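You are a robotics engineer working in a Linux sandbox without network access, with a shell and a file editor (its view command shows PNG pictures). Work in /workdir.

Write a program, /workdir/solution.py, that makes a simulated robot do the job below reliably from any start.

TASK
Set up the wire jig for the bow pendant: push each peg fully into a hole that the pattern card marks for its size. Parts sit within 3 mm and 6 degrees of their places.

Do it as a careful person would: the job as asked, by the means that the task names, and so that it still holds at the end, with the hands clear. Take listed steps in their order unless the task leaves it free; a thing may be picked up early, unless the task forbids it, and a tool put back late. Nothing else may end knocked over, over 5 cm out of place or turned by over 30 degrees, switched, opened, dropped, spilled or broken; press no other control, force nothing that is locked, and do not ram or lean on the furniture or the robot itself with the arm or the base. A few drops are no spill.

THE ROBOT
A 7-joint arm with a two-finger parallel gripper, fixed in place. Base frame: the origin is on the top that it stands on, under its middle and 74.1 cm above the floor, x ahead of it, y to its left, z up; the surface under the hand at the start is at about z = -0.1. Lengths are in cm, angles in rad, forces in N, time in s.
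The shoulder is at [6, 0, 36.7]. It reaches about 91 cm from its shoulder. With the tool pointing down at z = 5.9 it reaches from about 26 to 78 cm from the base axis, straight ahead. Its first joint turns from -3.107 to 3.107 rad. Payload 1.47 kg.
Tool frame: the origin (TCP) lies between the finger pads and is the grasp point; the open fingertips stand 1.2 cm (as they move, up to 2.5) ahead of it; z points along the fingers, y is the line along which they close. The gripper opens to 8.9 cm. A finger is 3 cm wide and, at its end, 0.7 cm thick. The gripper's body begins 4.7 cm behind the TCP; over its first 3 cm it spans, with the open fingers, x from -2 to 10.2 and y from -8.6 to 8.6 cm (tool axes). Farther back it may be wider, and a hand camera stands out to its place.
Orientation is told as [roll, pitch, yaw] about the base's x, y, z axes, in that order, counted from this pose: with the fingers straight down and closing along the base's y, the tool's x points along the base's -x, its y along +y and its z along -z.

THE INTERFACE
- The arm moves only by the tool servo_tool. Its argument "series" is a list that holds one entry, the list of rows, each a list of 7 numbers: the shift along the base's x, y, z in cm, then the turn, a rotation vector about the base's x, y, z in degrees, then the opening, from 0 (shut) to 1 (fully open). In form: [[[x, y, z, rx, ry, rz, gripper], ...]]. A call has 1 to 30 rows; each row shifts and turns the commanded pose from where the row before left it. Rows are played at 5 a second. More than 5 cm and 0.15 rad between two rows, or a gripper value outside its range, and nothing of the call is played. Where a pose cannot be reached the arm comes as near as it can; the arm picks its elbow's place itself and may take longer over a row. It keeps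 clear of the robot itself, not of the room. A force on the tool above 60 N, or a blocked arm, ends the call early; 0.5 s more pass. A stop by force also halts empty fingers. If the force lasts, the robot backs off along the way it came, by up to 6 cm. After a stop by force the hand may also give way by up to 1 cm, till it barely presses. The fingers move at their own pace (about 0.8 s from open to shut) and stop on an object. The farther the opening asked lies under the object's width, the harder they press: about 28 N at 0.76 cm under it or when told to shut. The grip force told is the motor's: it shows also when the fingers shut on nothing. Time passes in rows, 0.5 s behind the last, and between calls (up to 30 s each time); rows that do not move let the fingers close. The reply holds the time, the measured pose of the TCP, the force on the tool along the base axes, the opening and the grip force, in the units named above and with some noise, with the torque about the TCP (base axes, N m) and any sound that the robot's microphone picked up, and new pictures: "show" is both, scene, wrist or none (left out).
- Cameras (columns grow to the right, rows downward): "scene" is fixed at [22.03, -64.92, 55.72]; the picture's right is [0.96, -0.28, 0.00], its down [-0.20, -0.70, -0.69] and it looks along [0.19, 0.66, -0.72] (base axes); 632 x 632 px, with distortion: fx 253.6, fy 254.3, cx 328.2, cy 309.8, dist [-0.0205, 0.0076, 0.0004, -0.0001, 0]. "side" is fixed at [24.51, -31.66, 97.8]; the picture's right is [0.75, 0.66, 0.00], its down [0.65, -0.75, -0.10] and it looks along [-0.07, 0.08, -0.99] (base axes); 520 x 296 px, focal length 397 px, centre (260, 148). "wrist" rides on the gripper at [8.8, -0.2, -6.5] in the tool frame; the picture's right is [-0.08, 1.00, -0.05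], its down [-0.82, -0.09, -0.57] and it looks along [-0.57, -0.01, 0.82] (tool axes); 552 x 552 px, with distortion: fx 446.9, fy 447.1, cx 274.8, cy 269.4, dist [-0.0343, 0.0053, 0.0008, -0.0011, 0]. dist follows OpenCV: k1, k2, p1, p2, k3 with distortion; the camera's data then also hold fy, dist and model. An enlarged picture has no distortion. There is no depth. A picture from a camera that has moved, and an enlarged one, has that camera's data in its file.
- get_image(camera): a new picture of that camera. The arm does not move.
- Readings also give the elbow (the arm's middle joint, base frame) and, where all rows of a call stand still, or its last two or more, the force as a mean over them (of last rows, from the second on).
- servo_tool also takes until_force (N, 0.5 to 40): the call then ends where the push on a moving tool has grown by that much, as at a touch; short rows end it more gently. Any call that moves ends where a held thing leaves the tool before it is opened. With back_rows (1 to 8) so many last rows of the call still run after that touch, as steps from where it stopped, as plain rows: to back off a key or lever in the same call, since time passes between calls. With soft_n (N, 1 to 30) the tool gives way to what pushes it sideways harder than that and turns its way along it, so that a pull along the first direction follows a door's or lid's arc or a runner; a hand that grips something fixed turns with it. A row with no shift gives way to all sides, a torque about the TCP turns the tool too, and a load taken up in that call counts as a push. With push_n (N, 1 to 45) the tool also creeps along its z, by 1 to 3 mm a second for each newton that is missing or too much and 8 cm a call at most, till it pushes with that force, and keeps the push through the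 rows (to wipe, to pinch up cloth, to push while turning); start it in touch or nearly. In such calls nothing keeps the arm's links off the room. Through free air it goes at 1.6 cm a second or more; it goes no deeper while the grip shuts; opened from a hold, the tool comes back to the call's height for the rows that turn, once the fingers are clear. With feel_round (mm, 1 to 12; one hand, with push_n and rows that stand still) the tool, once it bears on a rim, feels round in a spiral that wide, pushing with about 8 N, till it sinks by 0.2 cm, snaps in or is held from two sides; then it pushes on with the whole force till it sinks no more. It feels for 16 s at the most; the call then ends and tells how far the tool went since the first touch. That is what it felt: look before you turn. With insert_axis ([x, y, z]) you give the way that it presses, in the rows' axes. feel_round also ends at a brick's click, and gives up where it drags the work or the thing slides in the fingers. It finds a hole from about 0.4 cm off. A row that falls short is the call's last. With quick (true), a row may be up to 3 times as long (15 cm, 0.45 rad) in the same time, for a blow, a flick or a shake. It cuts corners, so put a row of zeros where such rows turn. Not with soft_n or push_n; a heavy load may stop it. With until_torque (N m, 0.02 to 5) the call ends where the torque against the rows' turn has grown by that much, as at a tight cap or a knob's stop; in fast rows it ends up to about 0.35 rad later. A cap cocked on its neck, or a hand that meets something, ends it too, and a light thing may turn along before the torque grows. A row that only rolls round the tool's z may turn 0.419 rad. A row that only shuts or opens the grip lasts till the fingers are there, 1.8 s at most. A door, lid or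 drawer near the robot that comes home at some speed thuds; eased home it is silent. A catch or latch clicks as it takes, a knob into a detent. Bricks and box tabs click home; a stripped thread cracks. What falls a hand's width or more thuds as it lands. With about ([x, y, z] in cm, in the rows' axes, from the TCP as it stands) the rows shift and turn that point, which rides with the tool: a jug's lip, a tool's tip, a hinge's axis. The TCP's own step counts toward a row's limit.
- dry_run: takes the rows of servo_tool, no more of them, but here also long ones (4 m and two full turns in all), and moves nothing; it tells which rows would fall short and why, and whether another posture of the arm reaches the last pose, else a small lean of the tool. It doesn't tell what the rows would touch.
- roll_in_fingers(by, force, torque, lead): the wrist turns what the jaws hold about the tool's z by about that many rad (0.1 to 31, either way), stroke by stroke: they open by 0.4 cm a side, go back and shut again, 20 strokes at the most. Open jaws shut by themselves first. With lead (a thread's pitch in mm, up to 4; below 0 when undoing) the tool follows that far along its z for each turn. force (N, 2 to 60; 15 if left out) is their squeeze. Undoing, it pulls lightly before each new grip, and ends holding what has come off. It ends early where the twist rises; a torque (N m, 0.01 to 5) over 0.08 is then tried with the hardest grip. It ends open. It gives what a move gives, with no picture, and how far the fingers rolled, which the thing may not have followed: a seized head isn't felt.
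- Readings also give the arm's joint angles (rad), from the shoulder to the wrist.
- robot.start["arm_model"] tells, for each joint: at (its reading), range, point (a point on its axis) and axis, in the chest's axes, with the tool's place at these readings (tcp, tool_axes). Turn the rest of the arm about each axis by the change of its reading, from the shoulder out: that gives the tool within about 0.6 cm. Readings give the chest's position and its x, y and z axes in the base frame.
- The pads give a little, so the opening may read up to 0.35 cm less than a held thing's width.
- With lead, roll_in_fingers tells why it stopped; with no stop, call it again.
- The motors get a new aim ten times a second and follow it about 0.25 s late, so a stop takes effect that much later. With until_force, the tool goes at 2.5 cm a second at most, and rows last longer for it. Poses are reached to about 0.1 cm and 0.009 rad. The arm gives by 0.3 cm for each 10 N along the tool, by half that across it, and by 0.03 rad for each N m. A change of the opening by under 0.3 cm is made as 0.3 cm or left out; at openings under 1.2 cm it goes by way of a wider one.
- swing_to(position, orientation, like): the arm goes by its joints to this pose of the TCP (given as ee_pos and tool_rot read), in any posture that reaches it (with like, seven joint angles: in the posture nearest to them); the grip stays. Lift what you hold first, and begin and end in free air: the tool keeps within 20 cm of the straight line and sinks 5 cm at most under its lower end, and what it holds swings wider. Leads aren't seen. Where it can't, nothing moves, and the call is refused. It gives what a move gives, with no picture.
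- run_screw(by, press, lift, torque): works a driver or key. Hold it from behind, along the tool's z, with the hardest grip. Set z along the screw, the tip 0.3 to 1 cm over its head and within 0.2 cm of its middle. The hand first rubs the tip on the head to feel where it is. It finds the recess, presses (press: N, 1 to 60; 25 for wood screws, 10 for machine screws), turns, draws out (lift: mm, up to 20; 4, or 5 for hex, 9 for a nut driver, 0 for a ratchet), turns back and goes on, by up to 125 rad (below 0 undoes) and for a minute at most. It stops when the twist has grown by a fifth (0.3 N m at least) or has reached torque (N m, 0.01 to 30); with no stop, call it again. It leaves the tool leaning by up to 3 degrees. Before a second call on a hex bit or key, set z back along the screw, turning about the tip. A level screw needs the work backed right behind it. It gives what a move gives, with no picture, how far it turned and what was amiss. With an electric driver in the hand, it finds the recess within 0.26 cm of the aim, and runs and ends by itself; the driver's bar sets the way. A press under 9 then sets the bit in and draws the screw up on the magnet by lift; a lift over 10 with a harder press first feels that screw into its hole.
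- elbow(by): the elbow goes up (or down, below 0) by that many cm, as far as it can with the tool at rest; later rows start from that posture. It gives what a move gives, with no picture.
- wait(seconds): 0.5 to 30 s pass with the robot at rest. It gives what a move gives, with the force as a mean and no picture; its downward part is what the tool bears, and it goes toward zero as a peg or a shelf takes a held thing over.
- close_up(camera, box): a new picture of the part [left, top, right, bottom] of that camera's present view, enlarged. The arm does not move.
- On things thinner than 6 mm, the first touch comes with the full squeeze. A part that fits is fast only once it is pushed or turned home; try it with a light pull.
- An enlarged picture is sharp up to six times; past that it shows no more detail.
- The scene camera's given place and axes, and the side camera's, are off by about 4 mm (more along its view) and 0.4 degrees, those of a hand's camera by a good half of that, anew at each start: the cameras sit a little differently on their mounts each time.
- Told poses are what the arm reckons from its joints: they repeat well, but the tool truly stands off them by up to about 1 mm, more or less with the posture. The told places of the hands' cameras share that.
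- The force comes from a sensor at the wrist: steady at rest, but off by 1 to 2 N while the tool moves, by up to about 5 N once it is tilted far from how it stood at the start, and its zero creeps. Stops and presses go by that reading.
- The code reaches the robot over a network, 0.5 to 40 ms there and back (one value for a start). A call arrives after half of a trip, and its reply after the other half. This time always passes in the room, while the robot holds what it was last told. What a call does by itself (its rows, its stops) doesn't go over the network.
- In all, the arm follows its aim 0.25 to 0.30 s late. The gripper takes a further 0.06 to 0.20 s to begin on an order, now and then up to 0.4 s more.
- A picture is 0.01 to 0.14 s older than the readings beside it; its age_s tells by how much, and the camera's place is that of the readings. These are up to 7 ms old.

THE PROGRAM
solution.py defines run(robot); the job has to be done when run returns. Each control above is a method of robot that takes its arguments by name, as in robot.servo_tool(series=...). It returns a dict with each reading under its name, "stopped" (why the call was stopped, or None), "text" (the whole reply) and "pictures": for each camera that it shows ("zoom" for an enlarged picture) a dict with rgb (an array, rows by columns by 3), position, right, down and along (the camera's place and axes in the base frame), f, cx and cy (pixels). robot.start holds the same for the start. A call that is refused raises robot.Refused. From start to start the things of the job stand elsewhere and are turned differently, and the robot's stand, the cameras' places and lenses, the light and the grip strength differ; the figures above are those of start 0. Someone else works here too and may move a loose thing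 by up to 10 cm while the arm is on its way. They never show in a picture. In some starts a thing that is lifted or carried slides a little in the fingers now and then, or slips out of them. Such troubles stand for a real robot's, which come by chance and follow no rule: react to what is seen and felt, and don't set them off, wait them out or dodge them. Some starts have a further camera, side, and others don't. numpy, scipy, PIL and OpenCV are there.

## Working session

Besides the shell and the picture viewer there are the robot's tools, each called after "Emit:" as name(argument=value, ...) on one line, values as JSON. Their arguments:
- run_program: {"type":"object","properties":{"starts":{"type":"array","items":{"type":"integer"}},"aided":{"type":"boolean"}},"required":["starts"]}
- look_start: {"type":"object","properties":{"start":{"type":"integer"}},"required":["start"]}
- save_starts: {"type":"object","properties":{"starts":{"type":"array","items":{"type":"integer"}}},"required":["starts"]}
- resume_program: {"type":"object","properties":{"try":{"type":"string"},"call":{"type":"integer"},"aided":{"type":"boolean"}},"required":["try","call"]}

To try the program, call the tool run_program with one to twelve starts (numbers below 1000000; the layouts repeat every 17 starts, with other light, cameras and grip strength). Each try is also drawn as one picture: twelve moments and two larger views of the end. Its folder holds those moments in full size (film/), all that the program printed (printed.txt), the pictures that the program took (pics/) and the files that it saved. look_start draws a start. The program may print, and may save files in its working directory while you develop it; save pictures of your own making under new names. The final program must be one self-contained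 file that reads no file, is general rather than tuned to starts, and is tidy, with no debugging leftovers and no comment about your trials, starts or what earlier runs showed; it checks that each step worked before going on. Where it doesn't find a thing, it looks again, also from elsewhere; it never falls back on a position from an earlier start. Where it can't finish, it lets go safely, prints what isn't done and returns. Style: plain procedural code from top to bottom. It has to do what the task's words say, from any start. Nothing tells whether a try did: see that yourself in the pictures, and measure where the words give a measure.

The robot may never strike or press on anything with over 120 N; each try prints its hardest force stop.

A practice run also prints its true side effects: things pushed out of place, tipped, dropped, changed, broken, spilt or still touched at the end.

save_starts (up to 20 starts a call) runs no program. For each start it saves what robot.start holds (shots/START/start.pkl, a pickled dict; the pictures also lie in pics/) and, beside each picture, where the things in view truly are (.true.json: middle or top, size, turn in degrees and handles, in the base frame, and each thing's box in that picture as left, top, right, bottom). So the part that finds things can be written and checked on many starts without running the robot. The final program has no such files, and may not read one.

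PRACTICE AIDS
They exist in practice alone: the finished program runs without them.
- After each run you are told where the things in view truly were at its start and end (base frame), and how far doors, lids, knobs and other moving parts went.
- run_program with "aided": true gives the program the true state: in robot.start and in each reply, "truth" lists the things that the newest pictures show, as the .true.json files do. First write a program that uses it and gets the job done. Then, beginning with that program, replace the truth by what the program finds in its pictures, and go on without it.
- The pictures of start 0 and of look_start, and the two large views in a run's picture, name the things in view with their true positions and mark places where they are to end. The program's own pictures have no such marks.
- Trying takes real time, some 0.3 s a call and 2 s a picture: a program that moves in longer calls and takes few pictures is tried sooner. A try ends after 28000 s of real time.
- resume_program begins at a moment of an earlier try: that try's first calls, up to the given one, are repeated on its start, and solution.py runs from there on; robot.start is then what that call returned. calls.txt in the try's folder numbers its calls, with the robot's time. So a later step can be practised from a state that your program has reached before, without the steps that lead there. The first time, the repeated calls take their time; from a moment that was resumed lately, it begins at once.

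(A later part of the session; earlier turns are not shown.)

View /workdir/m.png

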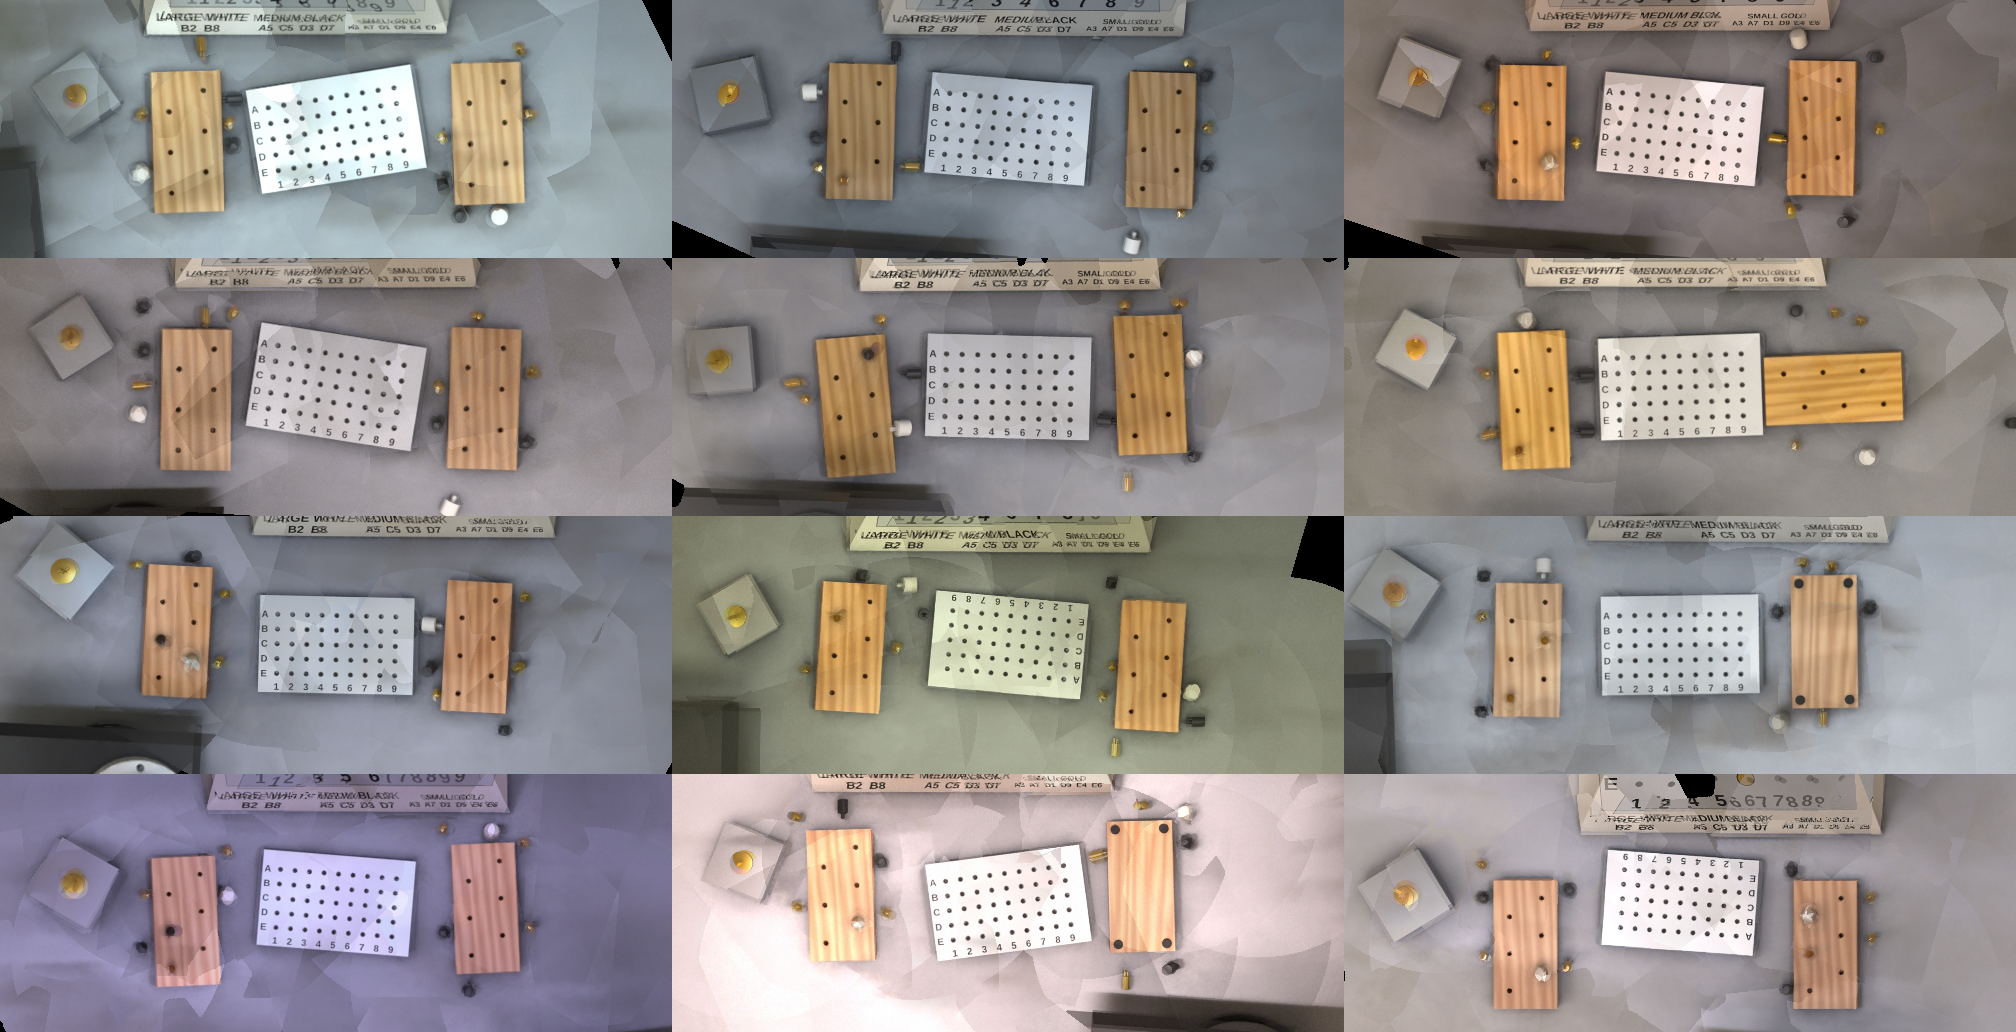

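```bash
cd /workdir && ls -la . src dev runs && cat src/p0_head.py src/p1_arm.py
```

```text
.:
total 10832
drwxr-xr-x  8 agent agent    4096 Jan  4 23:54 .
drwxr-xr-x 22 root  root     4096 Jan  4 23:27 ..
drwxr-xr-x  2 agent agent    4096 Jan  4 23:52 dev
-rw-r--r--  1 agent agent     834 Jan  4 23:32 dump.py
-rw-r--r--  1 agent agent 2974655 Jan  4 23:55 m.png
-rw-r--r--  1 agent agent 4234641 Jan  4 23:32 m_scene.png
-rw-r--r--  1 agent agent 3804926 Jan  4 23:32 m_wrist.png
-rw-r--r--  1 agent agent     463 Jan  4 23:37 mont.py
drwxr-xr-x  2 agent agent    4096 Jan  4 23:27 pics
drwxr-xr-x 17 agent agent    4096 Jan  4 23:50 runs
drwxr-xr-x 39 agent agent    4096 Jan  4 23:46 shots
-rw-r--r--  1 agent agent   21421 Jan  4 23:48 solution.py
drwxr-xr-x  2 agent agent    4096 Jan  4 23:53 src
drwxr-xr-x  3 agent agent    4096 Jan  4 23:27 start0
-rw-r--r--  1 agent agent     551 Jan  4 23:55 t.py
-rw-r--r--  1 agent agent     505 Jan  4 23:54 t2.py

dev:
total 40
drwxr-xr-x 2 agent agent 4096 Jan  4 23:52 .
drwxr-xr-x 8 agent agent 4096 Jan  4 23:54 ..
-rw-r--r-- 1 agent agent 4153 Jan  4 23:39 base.py
-rw-r--r-- 1 agent agent 1817 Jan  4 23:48 collect.py
-rw-r--r-- 1 agent agent 1287 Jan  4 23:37 e1.py
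-rw-r--r-- 1 agent agent 1582 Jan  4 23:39 e2.py
-rw-r--r-- 1 agent agent  943 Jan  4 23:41 geo.py
-rw-r--r-- 1 agent agent  578 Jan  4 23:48 hooks.py
-rw-r--r-- 1 agent agent 2056 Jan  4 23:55 off.py

runs:
total 68
drwxr-xr-x 17 agent agent 4096 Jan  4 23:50 .
drwxr-xr-x  8 agent agent 4096 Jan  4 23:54 ..
drwxr-xr-x  4 agent agent 4096 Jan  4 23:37 002_start0
drwxr-xr-x  4 agent agent 4096 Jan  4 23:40 003_start0
drwxr-xr-x  5 agent agent 4096 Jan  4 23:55 005_start1
drwxr-xr-x  5 agent agent 4096 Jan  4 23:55 006_start0
drwxr-xr-x  5 agent agent 4096 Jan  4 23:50 006_start10
drwxr-xr-x  5 agent agent 4096 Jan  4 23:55 006_start11
drwxr-xr-x  5 agent agent 4096 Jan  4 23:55 006_start12
drwxr-xr-x  5 agent agent 4096 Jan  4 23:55 006_start2
drwxr-xr-x  5 agent agent 4096 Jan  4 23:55 006_start3
drwxr-xr-x  5 agent agent 4096 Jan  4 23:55 006_start4
drwxr-xr-x  5 agent agent 4096 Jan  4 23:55 006_start5
drwxr-xr-x  5 agent agent 4096 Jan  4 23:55 006_start6
drwxr-xr-x  5 agent agent 4096 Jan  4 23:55 006_start7
drwxr-xr-x  5 agent agent 4096 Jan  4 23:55 006_start8
drwxr-xr-x  5 agent agent 4096 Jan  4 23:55 006_start9

src:
total 44
drwxr-xr-x 2 agent agent  4096 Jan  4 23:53 .
drwxr-xr-x 8 agent agent  4096 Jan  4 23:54 ..
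-rw-r--r-- 1 agent agent  3334 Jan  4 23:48 p0_head.py
-rw-r--r-- 1 agent agent 11590 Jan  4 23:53 p1_arm.py
-rw-r--r-- 1 agent agent  4519 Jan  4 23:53 p2_cam.py
-rw-r--r-- 1 agent agent 10220 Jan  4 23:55 p3_grid.py
"""Set up the wire jig: put every peg into a hole that the pattern card marks for its size.

Lengths are in cm, angles in rad, forces in N; places are in the base frame.
"""
import itertools
import math
from types import SimpleNamespace as Record

import cv2
import numpy as np
from scipy.optimize import least_squares
from scipy.spatial.transform import Rotation

UP = np.array([0.0, 0.0, 1.0])
TOOL_DOWN = np.diag([-1.0, 1.0, -1.0])

# The gripper.
FULL_WIDTH = 8.87
PAD_HALF = 1.5
PAD_END = 2.52

# The kit's proportions. Its real size is these times world.scale, which is measured.
SMALL, MEDIUM, LARGE = range(3)
SIZE_NAMES = ("small", "medium", "large")
HEAD_RADII = (0.6, 0.8, 1.1)
HEAD_LENGTH = 2.0
PIN_RADIUS = 0.3
PIN_LENGTH = 0.9
PITCH = 2.2
PLATE_SIZE = np.array([23.1, 14.45, 1.6])
BLOCK_SIZE = np.array([19.5, 9.65, 1.8])
BLOCK_HOLES = np.array([[2.8 * i - 7.0, 2.4 * (-1) ** i, 0.0] for i in range(6)])
ANVIL_SIZE = np.array([9.2, 9.2, 2.8])
CARD_PITCH = 3.4
CARD_SLOPE = math.radians(60)
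CARD_HEIGHT = 27.0

# The hole grid in pitches from its middle: columns 1 to 9 along x, rows A to E down y.
HOLE_NAMES = [row + str(column) for row in "ABCDE" for column in range(1, 10)]
GRID = np.array([[x, y, 0.0] for y in range(2, -3, -1) for x in range(-4, 5)])

arm = Record()
world = Record()


# ---------------------------------------------------------------- geometry

def norm(v):
    return np.linalg.norm(v, axis=-1)


def unit(v):
    return v / np.maximum(norm(v), 1e-9)[..., None]


def turn(vector):
    return Rotation.from_rotvec(vector).as_matrix()


def turn_between(first, second):
    """The rotation vector that takes the first axes to the second."""
    return Rotation.from_matrix(second @ np.swapaxes(first, -1, -2)).as_rotvec()


def yawed(yaw, slope=0.0):
    return turn([0, 0, yaw]) @ turn([slope, 0, 0])


def heading(angle):
    return np.stack([np.cos(angle), np.sin(angle), np.zeros_like(angle)], -1)


def circle(count):
    return np.arange(count) * 2 * math.pi / count


def lattice(*values):
    return np.array(list(itertools.product(*values)), float)


def box(centre, half, axes=np.eye(3), is_round=False):
    """A box, or with is_round a cylinder about the third of its axes."""
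    return Record(centre=np.array(centre, float), half=np.array(half, float), axes=axes,
                  is_round=is_round)


def corners(solid):
    return solid.centre + (lattice((-1, 1), (-1, 1), (-1, 1)) * solid.half) @ solid.axes.T


def distance_to(solid, points):
    local = np.abs((points - solid.centre) @ solid.axes)
    if solid.is_round:
        local[..., 0] = local[..., 1] = np.hypot(local[..., 0], local[..., 1])
    over = (local - solid.half)[..., int(solid.is_round):]
    return norm(np.maximum(over, 0)) + np.minimum(over.max(-1), 0)


def hidden(points, eye, solids):
    """Which of the points lie behind one of the boxes, as seen from the eye."""
    result = np.zeros(np.broadcast(points, eye).shape[:-1], bool)
    for solid in solids:
        start = (points - solid.centre) @ solid.axes
        way = (eye - points) @ solid.axes + 1e-9
        low, high = (-solid.half - start) / way, (solid.half - start) / way
        enter, leave = np.minimum(low, high).max(-1), np.maximum(low, high).min(-1)
        result |= (enter < leave) & (leave > 0) & (enter < 1)
    return result


# ---------------------------------------------------------------- the arm and what it may hit

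def set_up_arm(robot):
    start = robot.start
    model, chest = start["arm_model"], np.array(start["chest position"])
    arm.robot = robot
    arm.rest = np.array(model["at"])
    arm.limits = np.array(model["range"]) + [0.16, -0.16]
    arm.limits[1, 0] = -0.6  # the elbow stays over the stand, as a wall may be close behind
    arm.limits[3, 0] = 0.62  # and is never quite straight
    arm.pivots = np.array(model["point"]) + chest
    arm.hinges = unit(np.array(model["axis"]))
    arm.rest_position = np.array(model["tcp"]) + chest
    arm.rest_axes = np.array(model["tool_axes"]).T
    arm.opening = FULL_WIDTH
    arm.held = None
    take_readings(start)
    camera = start["pictures"]["wrist"]
    arm.lens = (camera["position"] - arm.position) @ arm.axes
    arm.lens_axes = arm.axes.T @ np.array([camera["right"], camera["down"], camera["along"]]).T
    arm.lens_shift, arm.lens_turn = np.zeros(3), np.eye(3)


def take_readings(reply):
    arm.position = np.array(reply["ee_pos"], float)
    arm.axes = Rotation.from_euler("xyz", reply["tool_rot"]).as_matrix() @ TOOL_DOWN
    arm.joints = np.array(reply["joint angles"], float)
    arm.width = reply["gripper_width"]
    arm.force = np.array(reply.get("mean force", reply["wrist_force"]), float)
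    return reply


def forward(joints):
    """Tool places, tool axes, joint places and joint axes for rows of joint angles."""
    spin, shift = np.tile(np.eye(3), (len(joints), 1, 1)), np.zeros((len(joints), 3))
    pivots, hinges = [], []
    for pivot, hinge, angles in zip(arm.pivots, arm.hinges, (joints - arm.rest).T):
        pivots.append(spin @ pivot + shift)
        hinges.append(spin @ hinge)
        spin = spin @ turn(angles[:, None] * hinge)
        shift = pivots[-1] - spin @ pivot
    return (spin @ arm.rest_position + shift, spin @ arm.rest_axes,
            np.stack(pivots, 1), np.stack(hinges, 1))


def inverse(positions, axes, near=None):
    """Joint angles for rows of tool poses, elbow up or near the given ones, and which fit."""
    if near is None:
        wrist = positions - 24.7 * axes[:, :, 2] - arm.pivots[0]
        joints = np.tile([0.0, 0.3, 0.0, 2.0, 0.0, 0.7, 0.0], (len(positions), 1))
        joints[:, 0] = np.arctan2(wrist[:, 1], wrist[:, 0])
        rest = np.swapaxes(forward(joints)[1], 1, 2) @ axes
        joints[:, 6] = np.arctan2(rest[:, 1, 0] - rest[:, 0, 1], rest[:, 0, 0] + rest[:, 1, 1])
    else:
        joints = np.array(np.broadcast_to(near, (len(positions), 7)))
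    ease = np.array([1, 1, 0.25, 1, 1, 1, 1])
    for _ in range(40):
        reached, reached_axes, pivots, hinges = forward(joints)
        error = np.hstack([(positions - reached) / 30, turn_between(reached_axes, axes)])
        effect = np.dstack([np.cross(hinges, reached[:, None] - pivots) / 30, hinges])
        effect = effect * ease[:, None]
        damped = np.swapaxes(effect, 1, 2) @ effect + 5e-4 * np.eye(6)
        step = (effect @ np.linalg.solve(damped, error[..., None]))[..., 0] * ease
        joints += step / np.maximum(1, np.abs(step).max(1, keepdims=True) / 0.4)
        joints[:, :6] = np.clip(joints[:, :6], arm.limits[:6, 0], arm.limits[:6, 1])
    if near is None:
        joints[:, 6] = (joints[:, 6] + math.pi) % (2 * math.pi) - math.pi
    within = np.abs(joints[:, 6]) < arm.limits[6, 1]
    return np.clip(joints, *arm.limits.T), within & (norm(error) < 0.002)


def finger_boxes(width):
    """Pads and their backing in the tool frame; the fingers draw back as they open."""
    end = PAD_END - 5.87 + math.sqrt(5.87 ** 2 - (width / 2 - 0.8) ** 2)
    return [part for side in (-1, 1) for part in (
        box([0, side * (width / 2 + 0.35), end - 2.0], [PAD_HALF, 0.35, 2.0]),
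        box([0, side * (width / 2 + 1.0), end - 2.4], [0.9, 0.3, 1.6]))]


def finger_balls(width, spacing=0.5):
    """Points on the fingers, as rows of x, y, z and a radius of nought."""
    points = []
    for part in finger_boxes(width):
        along_x, along_z = (np.linspace(-h, h, int(2 * h / spacing) + 2) for h in part.half[::2])
        points.append(part.centre + lattice(along_x, (-part.half[1], part.half[1]), along_z))
    return np.pad(np.vstack(points), ((0, 0), (0, 1)))


def hand_balls(width):
    """Balls (x, y, z, radius) that cover the links, the body, the wrist and the camera."""
    balls = [[x, side * (width / 2 + out), z + width / 12, 1.3] for x in (-0.7, 0.7)
             for side in (-1, 1) for out, z in ((0.9, -2.4), (2.5, -3.8), (4.3, -4.9))]
    balls += [[0, y, z, radius] for y in (-3.8, 0, 3.8) for z, radius in ((-6.5, 3.1), (-9.5, 3.6))]
    balls += [[0, 0, -13, 5.2], [0, 0, -17, 6], [0, 0, -22, 5.5], [0, 0, -27, 6]]
    balls += [[-4, 0, -8.8, 2.8], [-4, 0, -11, 2.8], [6.3, 0, -10.5, 2.0]]
    balls += [[*(arm.lens - 1.3 * arm.lens_axes[:, 2]), 3.2]]
    return np.array(balls)


def stand_solids():
    """The robot's own stand: slab, foot, column and camera pole."""
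    return [box([0.2, 4.2, 8.4], [14, 17.5, 1.8]), box([0, 0, 3], [14, 14, 4], is_round=True),
            box([6, 0, 26], [7, 7, 17], is_round=True),
            box([-10, 17, 60], [4.5, 4.5, 55], is_round=True)]


def card_solids():
    """The card with its prop, the wall and shelves behind it, and walls to either side."""
    card = world.card
    if card is None:
        return [box([0, 0, 0], [200, 200, CARD_HEIGHT])]
    level = yawed(card.yaw)
    half = np.array([6.2, 4.45, 2.5]) * card.pitch
    robot_at = (arm.pivots[0] - world.plate.middle) @ level[:, 0]
    sides = [box(world.plate.middle + side * (max(52, side * robot_at + 19) + 20) * level[:, 0],
                 [20, 90, 120], level) for side in (-1, 1)]
    return [box(card.middle + card.axes @ [0, -0.25 * card.pitch, -half[2]], half, card.axes),
            box(card.middle + level @ [0, 30, 0], [90, 20, 120], level),
            box(card.middle + level @ [0, 10, 85], [90, 25, 30], level)] + sides


def plate_solid():
    half = PLATE_SIZE * world.scale / 2
    return box(world.plate.middle - half[2] * UP, half, world.plate.axes)


def obstacles(but=None):
    solids = stand_solids() + card_solids() + world.blocks + world.clutter
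    if world.plate is not None:
        solids.append(plate_solid())
    for peg in world.loose + list(world.placed.values()):
        if peg is not but:
            solids += peg_solids(peg)
    return solids + [box([0, 0, world.table - 50], [200, 200, 50])]


def gap_of(points, radii, solids, enough=4.0):
    """The least gap between each row of balls and the solids, counted up to enough."""
    gap = np.full(len(points), enough)
    middle = points.mean(1)
    spread = (norm(points - middle[:, None]) + radii).max(1)
    for solid in solids:
        near = distance_to(solid, middle) - spread < gap
        if near.any():
            gap[near] = np.minimum(gap[near], (distance_to(solid, points[near]) - radii).min(1))
    return gap


def tool_gap(balls, positions, axes, solids):
    return gap_of(positions[:, None] + balls[:, :3] @ np.swapaxes(axes, -1, -2), balls[:, 3], solids)


def body_gap(joints, width, solids):
    """The least gap of the hand's body and the forearm to the solids and to each other."""
    positions, axes, pivots, _ = forward(joints)
    balls = hand_balls(width)
    hand = positions[:, None] + balls[:, :3] @ np.swapaxes(axes, 1, 2)
    shares = np.linspace(0, 1, 7)[:, None]
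    forearm = pivots[:, 3:4] * (1 - shares) + pivots[:, 4:5] * shares
    return np.min([gap_of(hand, balls[:, 3], solids), gap_of(forearm, 7.0, solids),
                   norm(forearm - hand[:, -1:]).min(1) - 9.0], 0)


# ---------------------------------------------------------------- moving

def play(rows, **options):
    series = [[[float(v) for v in row] + [float(arm.opening / FULL_WIDTH)] for row in rows]]
    return take_readings(arm.robot.servo_tool(series=series, **options))


def rest(rows=1, **options):
    return play([np.zeros(6)] * rows, **options)


def set_opening(width):
    if width != arm.opening:
        arm.opening = width
        rest(3)


def move_by(shift, spin=np.zeros(3), step=2.0, **options):
    """Move the tool in a straight line; tell whether the move ran to its end."""
    count = max(math.ceil(norm(shift) / step), math.ceil(norm(spin) / 0.1), 1)
    count = min(count, 30)
    return not play([np.r_[shift, np.degrees(spin)] / count] * count, **options)["stopped"]


def move_to(position, axes, **options):
    return move_by(position - arm.position, turn_between(arm.axes, axes), **options)


def way_is_clear(first, second, solids):
    """Whether a move by the joints keeps well clear, or as clear as it is at its ends."""
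    shares = np.linspace(0, 1, 6 + int(np.abs(second - first).max() / 0.04))
    joints = first + shares[:, None] * (second - first)
    positions, axes, _, _ = forward(joints)
    tips = finger_balls(arm.width, 1.5)
    if arm.held is not None:
        tips = np.vstack([tips, [*arm.held.middle, 2.0]])
    for gap, wanted in ((tool_gap(tips, positions, axes, solids), 2.5),
                        (body_gap(joints, arm.width, solids), 1.5)):
        from_ends = np.minimum(gap[0] + 4 * shares, gap[-1] + 4 * (1 - shares)) - 0.3
        if (gap < np.minimum(wanted, from_ends)).any():
            return False
    return True


def plan_way(goal):
    """Joint angles to pass on the way to the goal: direct, or raised at either end."""
    solids = obstacles()
    if way_is_clear(arm.joints, goal, solids):
        return [goal]
    ends = np.array([arm.joints, goal])
    positions, axes, _, _ = forward(ends)
    outward = (positions - arm.pivots[0]) * [1, 1, 0]
    to_mid_reach = 36 * unit(outward) - outward
    for lift, share in ((4, 0), (8, 0.1), (13, 0.2), (19, 0.4), (26, 0.6), (34, 1.0)):
        raised = positions + share * to_mid_reach
        raised[:, 2] = np.minimum(raised[:, 2] + lift, 38)
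        first, second = inverse(raised, axes, ends)[0]
        for stops in ([first], [second], [(first + second) / 2], [first, second]):
            way = [arm.joints] + stops + [goal]
            if all(way_is_clear(a, b, solids) for a, b in zip(way, way[1:])):
                return way[1:]
    return None


def swing(goal, position=None, axes=None):
    """Go by the joints to a posture, ending on the exact pose if one is given."""
    pieces = 1 + int(np.abs(goal - arm.joints)[:6].max() / 0.9)
    stops = np.linspace(arm.joints, goal, pieces + 1)[1:]
    positions, all_axes, _, _ = forward(stops)
    if position is not None:
        positions[-1], all_axes[-1] = position, axes
    for stop, place, place_axes in zip(stops, positions, all_axes):
        angles = Rotation.from_matrix(place_axes @ TOOL_DOWN).as_euler("xyz")
        try:
            reply = arm.robot.swing_to(position=place.tolist(), orientation=angles.tolist(),
                                       like=stop.tolist())
        except arm.robot.Refused:
            trace("REFUSED", sys.exc_info()[1], stop.round(2), arm.joints)  # DEV
            return False
        if take_readings(reply)["stopped"]:
            trace("SWING STOPPED", reply["stopped"])  # DEV
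            return False
        if np.abs(arm.joints - stop).max() > 0.3: trace("posture off", stop.round(2), arm.joints)  # DEV
    return norm(arm.position - positions[-1]) < 0.5


def travel(position, axes, joints):
    """Take the tool through free air to a pose; tell whether it got there."""
    way = plan_way(joints)
    return way is not None and all(map(swing, way[:-1])) and swing(joints, position, axes)
```

```bash
cd /workdir && cat src/p2_cam.py src/p3_grid.py
```

```text
# ---------------------------------------------------------------- the hand camera

def eye_of(shot):
    """A picture's camera place and axes, with the mount's measured error taken out."""
    return shot.position + shot.axes @ arm.lens_shift, shot.axes @ arm.lens_turn


def project(shot, points):
    eye, axes = eye_of(shot)
    local = (points - eye) @ axes
    depth = np.maximum(local[..., 2], 0.3)
    x, y = local[..., 0] / depth, local[..., 1] / depth
    k1, k2, p1, p2 = shot.dist[:4]
    r2 = np.minimum(x * x + y * y, 1.6)
    bulge = 1 + k1 * r2 + k2 * r2 * r2
    bent = np.stack([x * bulge + 2 * p1 * x * y + p2 * (r2 + 2 * x * x),
                     y * bulge + 2 * p2 * x * y + p1 * (r2 + 2 * y * y)], -1)
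    return bent * shot.focal + shot.centre


def sample(image, pixels):
    """The image's values at the pixels; nought outside it."""
    flat = np.clip(pixels, -9, 9999).reshape(-1, 2).astype(np.float32)
    padded = np.pad(flat, ((0, -len(flat) % 256), (0, 0))).reshape(-1, 256, 2)
    values = cv2.remap(image, padded, None, cv2.INTER_LINEAR)
    return values.reshape(-1, *image.shape[2:])[:len(flat)].reshape(
        pixels.shape[:-1] + image.shape[2:])


def in_view(shot, pixels):
    return sample(shot.clear, pixels) > 0.99


def blur(image, sigma):
    return cv2.GaussianBlur(image, (0, 0), sigma)


def paint(image, shot, points, value, margin=0):
    """Fill the outline that the points have in the picture."""
    pixels = np.clip(project(shot, points), -2e4, 2e4)
    hull = cv2.convexHull(np.round(pixels).astype(np.int32))
    cv2.fillConvexPoly(image, hull, value)
    if margin:
        cv2.polylines(image, [hull], True, value, 2 * margin)


def make_shot(picture):
    shot = Record(position=np.array(picture["position"]),
                  axes=np.array([picture["right"], picture["down"], picture["along"]]).T,
                  focal=np.array([picture["f"], picture.get("fy", picture["f"])]),
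                  centre=np.array([picture["cx"], picture["cy"]]),
                  dist=picture.get("dist", np.zeros(5)))
    shot.tool_axes = shot.axes @ arm.lens_axes.T
    shot.tool = shot.position - shot.tool_axes @ arm.lens
    shot.colour = np.log(blur(picture["rgb"].astype(np.float32), 0.7) + 12)
    shot.grey = shot.colour.mean(2)
    shot.clear = np.ones(shot.grey.shape, np.float32)
    links = [box([0, side * (arm.width / 2 + 2), -3.3], [PAD_HALF, 2, 1.6]) for side in (-1, 1)]
    for part in finger_boxes(arm.width) + links:
        paint(shot.clear, shot, shot.tool + corners(part) @ shot.tool_axes.T, 0, 8)
    return shot


def take_shot():
    picture = rest(show="wrist")["pictures"]["wrist"]
    keep(picture)  # DEV
    return make_shot(picture)


def look_at(target, distance, along=-UP, fussiness=6.0):
    """Take a picture of the target from about that distance, looking about that way."""
    axes = np.array([turn([0, 0, yaw]) @ turn([0, tilt, 0]) @ TOOL_DOWN
                     for yaw in circle(24) for tilt in (-0.5, -0.25, 0, 0.2, 0.4)] * 3)
    distances = np.repeat([1, 1.2, 1.5], len(axes) // 3) * distance
    sight = axes @ arm.lens_axes @ unit(np.array([0, -0.12, 1]))
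    eyes = target - distances[:, None] * sight
    positions = eyes - axes @ arm.lens
    joints, fits = inverse(positions, axes)
    solids = obstacles()
    fits &= body_gap(joints, arm.width, solids) > 1.5
    fits &= tool_gap(finger_balls(arm.width, 1.5), positions, axes, solids) > 3.5
    if world.card is not None:
        fits &= ~hidden(target + UP, eyes, stand_solids()[:1] + card_solids()[:1])
    cost = (fussiness * norm(sight - unit(along)) + 5 * distances / distance
            + np.abs(joints - arm.joints) @ [0.2, 0.2, 0.2, 0.2, 0.4, 0.2, 0.15])
    for index in [i for i in np.argsort(cost) if fits[i]][:6]:
        if travel(positions[index], axes[index], joints[index]):
            return take_shot()
    return None


def look_around():
    """Pictures all round the hand, from above everything that stands on the table."""
    outward = arm.position - arm.pivots[0]
    facing = math.atan2(outward[1], outward[0])
    if arm.joints[1] > 0.1:
        swing(np.array([facing - arm.joints[2], 0, arm.joints[2], 1.95, 0, 1.25, arm.joints[6]]))
    for angle in (facing, facing - math.copysign(0.6, facing)):
        side = math.copysign(1, arm.joints[6])
        for roll in (2.8, 2.1, 1.4, -2.8, -2.1, -1.4, -0.7, 0.0, 0.7):
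            if swing(np.array([angle, -0.42, 0, 2.35, 0, 1.21, side * roll])):
                yield take_shot()


# ---------------------------------------------------------------- the plate and the card

def flat_points(middle, axes, half, step):
    """A raster of points on the plane through middle that the first two axes span."""
    x, y = np.meshgrid(*(np.arange(-h, h + step / 2, step) for h in half))
    return middle + x[..., None] * axes[:, 0] + y[..., None] * axes[:, 1]


def peaks(values, reach, least):
    """Rows and columns of the local maxima of at least that height, highest first."""
    tops = cv2.dilate(values, np.ones((2 * reach + 1, 2 * reach + 1), np.uint8))
    rows, columns = np.nonzero((values == tops) & (values > least))
    order = np.argsort(-values[rows, columns])
    return rows[order], columns[order]


def dark_spots(shot, middle, axes, half, pitch):
    """Small dark spots on a plane, in pitches along its axes."""
    points = flat_points(middle, axes, half, pitch / 16)
    pixels = project(shot, points)
    grey = blur(sample(shot.grey * shot.clear, pixels), 1.1)
    ring = np.min([np.roll(grey, np.round(5 * way[:2]).astype(int), (0, 1))
                   for way in heading(circle(12))], 0)
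    depth = blur(np.maximum(ring - grey, 0), 1.2) * in_view(shot, pixels)
    return ((points[peaks(depth, 5, 0.04)] - middle) @ axes)[:400, :2] / pitch


def warp(homography, points):
    return cv2.perspectiveTransform(points[..., :2].reshape(-1, 1, 2).astype(float),
                                    homography).reshape(points.shape[:-1] + (2,))


def grow_lattice(spots, seed):
    """The square lattice through one spot: its homography, its spots and their cells."""
    offsets = spots - spots[seed]
    near = offsets[np.abs(norm(offsets) - 1) < 0.25]
    pairs = [(a, b) for a in near for b in near if np.linalg.det(unit(np.array([a, b]))) > 0.96]
    if len(near) < 3 or not pairs:
        return None
    homography = np.vstack([np.column_stack([*pairs[0], spots[seed]]), [0, 0, 1]])
    for reach in (1.5, 2.5, 4.5, 9.5, 9.5):
        places = warp(np.linalg.inv(homography), spots)
        cells = np.round(places)
        members = (norm(places - cells) < 0.13) & (np.abs(cells).max(1) < reach)
        if members.sum() < min(4 * reach, 18):
            return None
        homography = cv2.findHomography(cells[members], spots[members])[0]
        if homography is None or np.linalg.cond(homography) > 1e7:
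            return None
    return homography, members, cells[members]


def best_window(shot, to_pixels, cells):
    """Which 9 by 5 cells of a lattice are the grid: dots inside, labels along two sides."""
    def patches(places, half):
        pixels = to_pixels(places[..., None, :] + lattice(*[np.linspace(-half, half, 7)] * 2))
        grey = sample(shot.grey, pixels)
        return grey - grey.mean(-1, keepdims=True), in_view(shot, pixels).all(-1)

    dot = np.median(patches(cells, 0.24)[0], axis=0)
    rim = np.array([(x, -3) for x in range(-4, 5)] + [(-5, y) for y in range(-2, 3)])
    layout = np.vstack([GRID[:, :2], rim, -rim])
    counts = [len(GRID), len(rim), len(rim)]
    worth = np.repeat([[1, -1, 0], [-1, -1, 0.5], [-1, 0.5, -0.5]], counts, axis=0)
    ranked = []
    for quarter, x, y in lattice(range(4), range(-5, 6), range(-5, 6)):
        spin = yawed(quarter * math.pi / 2)[:2, :2]
        if (np.abs((cells - (x, y)) @ spin) < (4.5, 2.5)).all(1).sum() < max(16, 0.6 * len(cells)):
            continue
        grey, seen = patches(layout @ spin.T + (x, y), 0.24)
        ink = patches(np.clip(layout, (-4.87, -2.9), (4.87, 2.9)) @ spin.T + (x, y), 0.17)[0]
        is_blank = np.ptp(ink, axis=1) < 0.25 * np.ptp(dot)
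        is_blank[:len(GRID)] &= np.ptp(grey[:len(GRID)], axis=1) < 0.25 * np.ptp(dot)
        kind = np.where(is_blank, 1, np.where(unit(grey) @ unit(dot) > 0.72, 0, 2))
        ranked.append((worth[np.arange(len(kind)), kind] @ seen, GRID[:, :2] @ spin.T + (x, y)))
    ranked.sort(key=lambda entry: -entry[0])
    if not ranked or ranked[0][0] < 16 or (ranked[1:] and ranked[0][0] - ranked[1][0] < 4):
        return None
    return ranked[0][1]


def find_grid(shot, middle, axes, half, pitch):
    """Pixels of the 9 by 5 dots of a labelled grid that lies near the given plane, or None."""
    def to_pixels(cells):
        return project(shot, middle + pitch * warp(homography, cells) @ axes[:, :2].T)

    spots = dark_spots(shot, middle, axes, half, pitch)
    used = np.zeros(len(spots), bool)
    for seed in range(len(spots)):
        grown = None if used[seed] else grow_lattice(spots, seed)
        if grown is not None:
            homography, members, cells = grown
            used |= members
            window = best_window(shot, to_pixels, cells)
            if window is not None:
                return to_pixels(window)
    return None


def grid_record(numbers, slope=0.0):
    x, y, z, yaw, pitch = numbers
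    grid = Record(middle=np.array([x, y, z]), yaw=yaw, pitch=pitch, slope=slope,
                  axes=yawed(yaw, slope))
    grid.holes = grid.middle + pitch * GRID @ grid.axes.T
    return grid


def fit_grid(guess, sightings, free):
    """Fit the free ones of x, y, z, yaw and pitch to rows of (shot, which dots, pixels)."""
    numbers = np.array([*guess.middle, guess.yaw, guess.pitch])

    def misses(values):
        numbers[free] = values
        holes = grid_record(numbers, guess.slope).holes
        return np.concatenate([(project(shot, holes[which]) - pixels).ravel()
                               for shot, which, pixels in sightings])

    numbers[free] = least_squares(misses, numbers[free], loss="soft_l1", f_scale=0.5).x
    return grid_record(numbers, guess.slope)


def sight_dots(shot, grid):
    """The exact middles of those dots that show about where the grid has them."""
    offsets = flat_points(np.zeros(3), grid.axes, (0.3, 0.3), 0.025).reshape(-1, 3)
    inner, ring = offsets[norm(offsets) < 0.24], offsets[np.abs(norm(offsets) - 0.28) < 0.02]
    places = grid.holes.copy()
    for _ in range(4):
        ring_pixels = project(shot, places[:, None] + grid.pitch * ring)
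        around = sample(shot.grey, ring_pixels)
        grey = sample(shot.grey, project(shot, places[:, None] + grid.pitch * inner))
        dark = np.median(around, axis=1)[:, None] - grey
        full = np.clip(0.5 * np.percentile(dark, 80, axis=1), 0.08, 0.4)[:, None]
        weight = np.clip(1.5 * dark / full - 0.5, 0, 1)
        places += grid.pitch * (weight @ inner) / (weight.sum(1)[:, None] + 1)
    good = (in_view(shot, ring_pixels).all(1) & (around.std(1) < 0.07)
            & (np.abs(weight.mean(1) - 0.45) < 0.3) & (norm(places - grid.holes) < 0.25 * grid.pitch))
    return shot, good, project(shot, places[good])


def find_plate(shot):
    """The plate anywhere in the picture, or None. Its height and pitch are kept once known."""
    known = world.plate
    height, pitch = (1.2, 0.97 * PITCH) if known is None else (known.middle[2], known.pitch)
    eye, axes = eye_of(shot)
    reach = (eye[2] - height) / max(-axes[2, 2], 0.6)
    middle = np.r_[(eye + reach * axes[:, 2])[:2], height]
    pixels = find_grid(shot, middle, np.eye(3), (reach, reach), pitch)
    if pixels is None:
        return None
    free = [0, 1, 2, 3] if known is None else [0, 1, 3]
    plate = min((fit_grid(grid_record([*middle, yaw, pitch]), [(shot, slice(None), pixels)], [0, 1, 3])
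                 for yaw in circle(3)), key=lambda p: norm(project(shot, p.holes) - pixels).sum())
    plate = fit_grid(plate, [(shot, slice(None), pixels)], free)
    sighting = sight_dots(shot, plate)
    if sighting[1].sum() < 12 or abs(plate.middle[2] - height) > 5:
        return None
    return fit_grid(plate, [sighting], free)


def calibrate(shots, felt_height=None):
    """From views of the plate from all sides: its exact place and size, and the camera's mount."""
    plates = [(shot, find_plate(shot)) for shot in shots]
    sightings = [sight_dots(shot, plate) for shot, plate in plates if plate is not None]
    if len(sightings) < 4:
        return False

    def misses(values):
        arm.lens_shift, arm.lens_turn = values[5:8], turn(values[8:])
        world.plate = grid_record(values[:5])
        off_height = 0 if felt_height is None else (values[2] - felt_height) / 0.003
        return np.concatenate([(project(shot, world.plate.holes[which]) - pixels).ravel()
                               for shot, which, pixels in sightings]
                              + [values[5:8] / 0.3, values[8:] / 0.005, [off_height]])

    guess = np.r_[world.plate.middle, world.plate.yaw, world.plate.pitch, np.zeros(6)]
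    left = np.abs(misses(least_squares(misses, guess, loss="soft_l1", x_scale="jac").x))
    trace("calibrated", len(sightings), round(np.percentile(left, 90), 2), arm.lens_shift, np.degrees(turn_between(np.eye(3), arm.lens_turn)), world.plate.middle, round(world.plate.pitch / PITCH, 3))  # DEV
    if np.percentile(left, 90) > 1.3:
        misses(guess)
        return False
    world.scale = world.plate.pitch / PITCH
    world.table = world.plate.middle[2] - PLATE_SIZE[2] * world.scale
    return True


def find_card(shot, guess):
    pixels = find_grid(shot, guess.middle, guess.axes, (40, 24), CARD_PITCH)
    if pixels is None:
        return None
    card = fit_grid(guess, [(shot, slice(None), pixels)], [0, 1, 2, 3])
    return card if np.median(norm(project(shot, card.holes) - pixels)) < 3 else None


def read_pattern(shot, card):
    """The size marked for each hole: gold is small, black is medium and white is large."""
    def colour_at(radius):
        ring = radius * card.pitch * heading(circle(24)) @ card.axes.T
        return np.median(sample(shot.colour, project(shot, card.holes[:, None] + ring)), axis=1)

    if not in_view(shot, project(shot, card.holes)).all():
        return {}
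    paper = colour_at(0.62)
    mark = colour_at(0.2) - paper
    outline = np.min([colour_at(r).mean(1) for r in (0.46, 0.48, 0.5, 0.52)], 0) - paper.mean(1)
    pattern = {}
    for hole, (red, green, blue) in enumerate(mark):
        if red - blue > 0.35:
            pattern[hole] = SMALL
        elif green < -0.4:
            pattern[hole] = MEDIUM
        elif green - outline[hole] > 0.1:
            pattern[hole] = LARGE
    return pattern
```

```bash
cd /workdir && cat dev/hooks.py dev/collect.py dev/off.py mont.py dump.py; python3 dump.py 0
```

```text
import pickle, time, copy, os
DEV = Record(n=0, tag='', t0=time.time(), truth={})
np.set_printoptions(precision=2, suppress=True, linewidth=170)
def trace(*a):
    print(f'[{DEV.n}]', *a, flush=True)
def keep(picture):
    os.makedirs('k', exist_ok=True)
    a = {k: v for k, v in vars(arm).items() if k != 'robot'}
    w = {k: v for k, v in vars(world).items() if k not in ('shots','bare')}
    p = dict(picture); p['rgb'] = cv2.imencode('.png', picture['rgb'])[1]
    pickle.dump(dict(picture=p, arm=a, world=w, tag=DEV.tag), open(f'k/{DEV.n:03d}.pkl', 'wb'))
    DEV.n += 1
def peg_solids(peg): return []
_tr = take_readings
def take_readings(reply):
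    for t in reply.get('truth') or []:
        DEV.truth[(t['name'], tuple(t['centre']))] = t
    return _tr(reply)
def named(n): return [t for t in DEV.truth.values() if n in t['name']]
def run(robot):
    set_up_arm(robot)
    world.card = world.plate = None; world.blocks=[]; world.clutter=[]; world.loose=[]; world.placed={}; world.table=-0.4; world.scale=0.97
    DEV.tag='sweep'
    for shot in look_around():
        if named('plate'):
            t = named('plate')[0]; pts = np.array(t['centre'])+GRID*2.5@yawed(math.radians(t['yaw'])).T
            if in_view(shot, project(shot, pts)).mean()>0.95: break
    t = named('plate')[0]; yaw=math.radians(t['yaw'])
    world.plate = Record(middle=np.array([*t['centre'][:2], t['foot_top_z'][1]]), yaw=yaw, axes=yawed(yaw)); P=world.plate
    back = P.axes[:,1]*np.sign(P.axes[:,1]@(P.middle-arm.pivots[0])); side=np.cross(back,UP)
    DEV.tag='card'
    for s in (-0.25,0.25):
        trace(look_at(P.middle+21*back+11*UP, 42, back-UP*0.9+s*side) is not None, arm.joints)
    t = named('card')[0]; yaw=math.radians(t['yaw'])
    world.card = Record(middle=np.array(t['centre'])+yawed(yaw)@[0,-1.6,0.4], yaw=yaw, axes=yawed(yaw,CARD_SLOPE), pitch=3.4)
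    world.clutter=[box([0,0,0],[200,200,5])]
    DEV.tag='cal'
    for d,dist in ((back,22),(side,26),(-back,22),(-side,18)):
        trace(look_at(P.middle, dist, 0.55*d-UP) is not None, arm.joints)
    DEV.tag='survey'
    for u,v in [(-12,-7),(-24,-9),(-36,-7),(-36,7),(-24,9),(-12,7),(12,7),(24,9),(36,7),(36,-7),(24,-9),(12,-7)]:
        trace(look_at(P.middle+u*side+v*back, 28) is not None, arm.joints)
    pickle.dump(list(DEV.truth.values()), open('truth.pkl','wb'))
    trace('done', time.time()-DEV.t0, time.process_time())
import sys,glob,os,pickle,time,json
sys.path.insert(0,'/workdir')
from mont import mont
src=''.join(open(f).read() for f in sorted(glob.glob('/workdir/src/p*.py')))
open('/tmp/all.py','w').write(src)
exec(compile(src,'/tmp/all.py','exec'),globals())
np.set_printoptions(precision=2, suppress=True, linewidth=170)
DEV=Record(v=False,tag='')
def trace(*a):
    if DEV.v: print(*a)
def keep(p): pass
def load(f,state=True):
    d=pickle.load(open(f,'rb')); p=d['picture']; p['rgb']=cv2.imdecode(p['rgb'],1)
    cal=(getattr(arm,'lens_shift',np.zeros(3)),getattr(arm,'lens_turn',np.eye(3)))
    vars(arm).update(d['arm'])
    if state: vars(world).update(d['world'])
    else: arm.lens_shift,arm.lens_turn=cal
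    s=make_shot(p); s.rgb=p['rgb']; s.tag=d['tag']; s.file=f; return s
def blank():
    world.card = world.plate = None; world.blocks=[]; world.clutter=[]; world.loose=[]; world.placed={}; world.table=-0.4; world.scale=0.97
    arm.lens_shift,arm.lens_turn=np.zeros(3),np.eye(3)
def bgr(s): return s.rgb[:,:,::-1].copy()
def dots(im,px,col,r=1,k=1):
    for p in px.reshape(-1,2):
        if np.abs(p).max()<5000: cv2.circle(im,(int(round((p[0]+.5)*k-.5)),int(round((p[1]+.5)*k-.5))),r,col,-1)
def scene(d):
    blank(); T=pickle.load(open(d+'/truth.pkl','rb')); tp=[t for t in T if 'plate' in t['name']][0]; tc=[t for t in T if 'card' in t['name']][0]
    fs=sorted(glob.glob(d+'/k/*.pkl'))
    if not os.path.exists(d+'/cal.pkl'):
        S=[load(f,False) for f in fs]; C=[s for s in S if s.tag=='cal']; world.plate=find_plate(C[0])
        calibrate([s for s in S if s.tag!='card'],np.mean([tp['foot_top_z'][1],tp['foot_top_z'][0]+1.6*tp['size'][0]/23.1,tp['centre'][2]+0.8*tp['size'][0]/23.1]))
        y=math.radians(tc['yaw']); world.card=grid_record([*(np.array(tc['centre'])+yawed(y)@[0,-1.7,0.92]),y,3.4],CARD_SLOPE)
        pickle.dump((vars(world),arm.lens_shift,arm.lens_turn),open(d+'/cal.pkl','wb'))
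    w,arm.lens_shift,arm.lens_turn=pickle.load(open(d+'/cal.pkl','rb')); vars(world).update(w)
    return [load(f,False) for f in fs],T
import sys,cv2,numpy as np
def mont(ims,cols,out='m.png',size=None):
    if size: ims=[cv2.resize(i,(size,size),interpolation=cv2.INTER_AREA if size<i.shape[0] else cv2.INTER_CUBIC) for i in ims]
    ims=list(ims)
    while len(ims)%cols: ims.append(ims[0]*0)
    cv2.imwrite(out,np.vstack([np.hstack(ims[i:i+cols]) for i in range(0,len(ims),cols)]))
if __name__=='__main__':
    mont([cv2.imread(f) for f in sys.argv[3:]],int(sys.argv[1]),size=int(sys.argv[2]))
import pickle,json,sys,glob,math
def truth(i):
    seen={}
    for f in sorted(glob.glob(f'shots/{i}/pics/*.true.json')):
        for th in json.load(open(f))['things']:
            seen[(th['name'],tuple(th['centre']))]=th
    return list(seen.values())
if __name__=='__main__':
  for i in map(int,sys.argv[1:]):
    s=pickle.load(open(f'shots/{i}/start.pkl','rb'))
    print('==',i,s['ee_pos'],s['joint angles'],list(s['pictures']))
    p=[]
    for th in truth(i):
        if th['name'].endswith(' peg'):
            c=th['centre']
            p.append(f"{th['name'][0]}({c[0]:.0f},{c[1]:.0f},{c[2]:.1f}|r{math.hypot(c[0]-6,c[1]):.0f}"+(f" t{th['tilt']}" if th['tilt'] else '')+')')
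        elif 'brooch' not in th['name']: print('  ',th['name'][:12].ljust(12),th['centre'],th['size'],th['yaw'])
    print('  ',len(p),' '.join(p))
== 0 [50.06, -18.57, 28.49] [-0.229, 0.073, -0.173, 2.08, 0.014, 0.99, 2.731] ['scene', 'wrist', 'side']
   wire jig pla [29.6, -13.7, 0.7] [22.4, 14.0, 1.6] -91.0
   pattern card [52.8, -15.7, 13.2] [42.0, 19.3, 26.5] -86.0
   right peg bl [29.6, -35.1, 0.8] [9.4, 18.9, 1.8] -88.0
   left peg blo [27.8, 6.9, 0.8] [9.4, 18.9, 1.8] -88.0
   12 s(21,9,2.2|r17) m(26,13,1.3|r24) s(22,12,1.3|r20) l(33,14,1.0|r30 t91) s(23,-0,0.5|r17 t90) m(39,3,0.7|r34 t90) m(26,-42,1.3|r46) s(32,-41,1.3|r49) l(15,-32,1.0|r33 t91) s(20,-38,1.3|r41) m(39,-41,1.3|r52) s(40,-38,1.3|r51)
```

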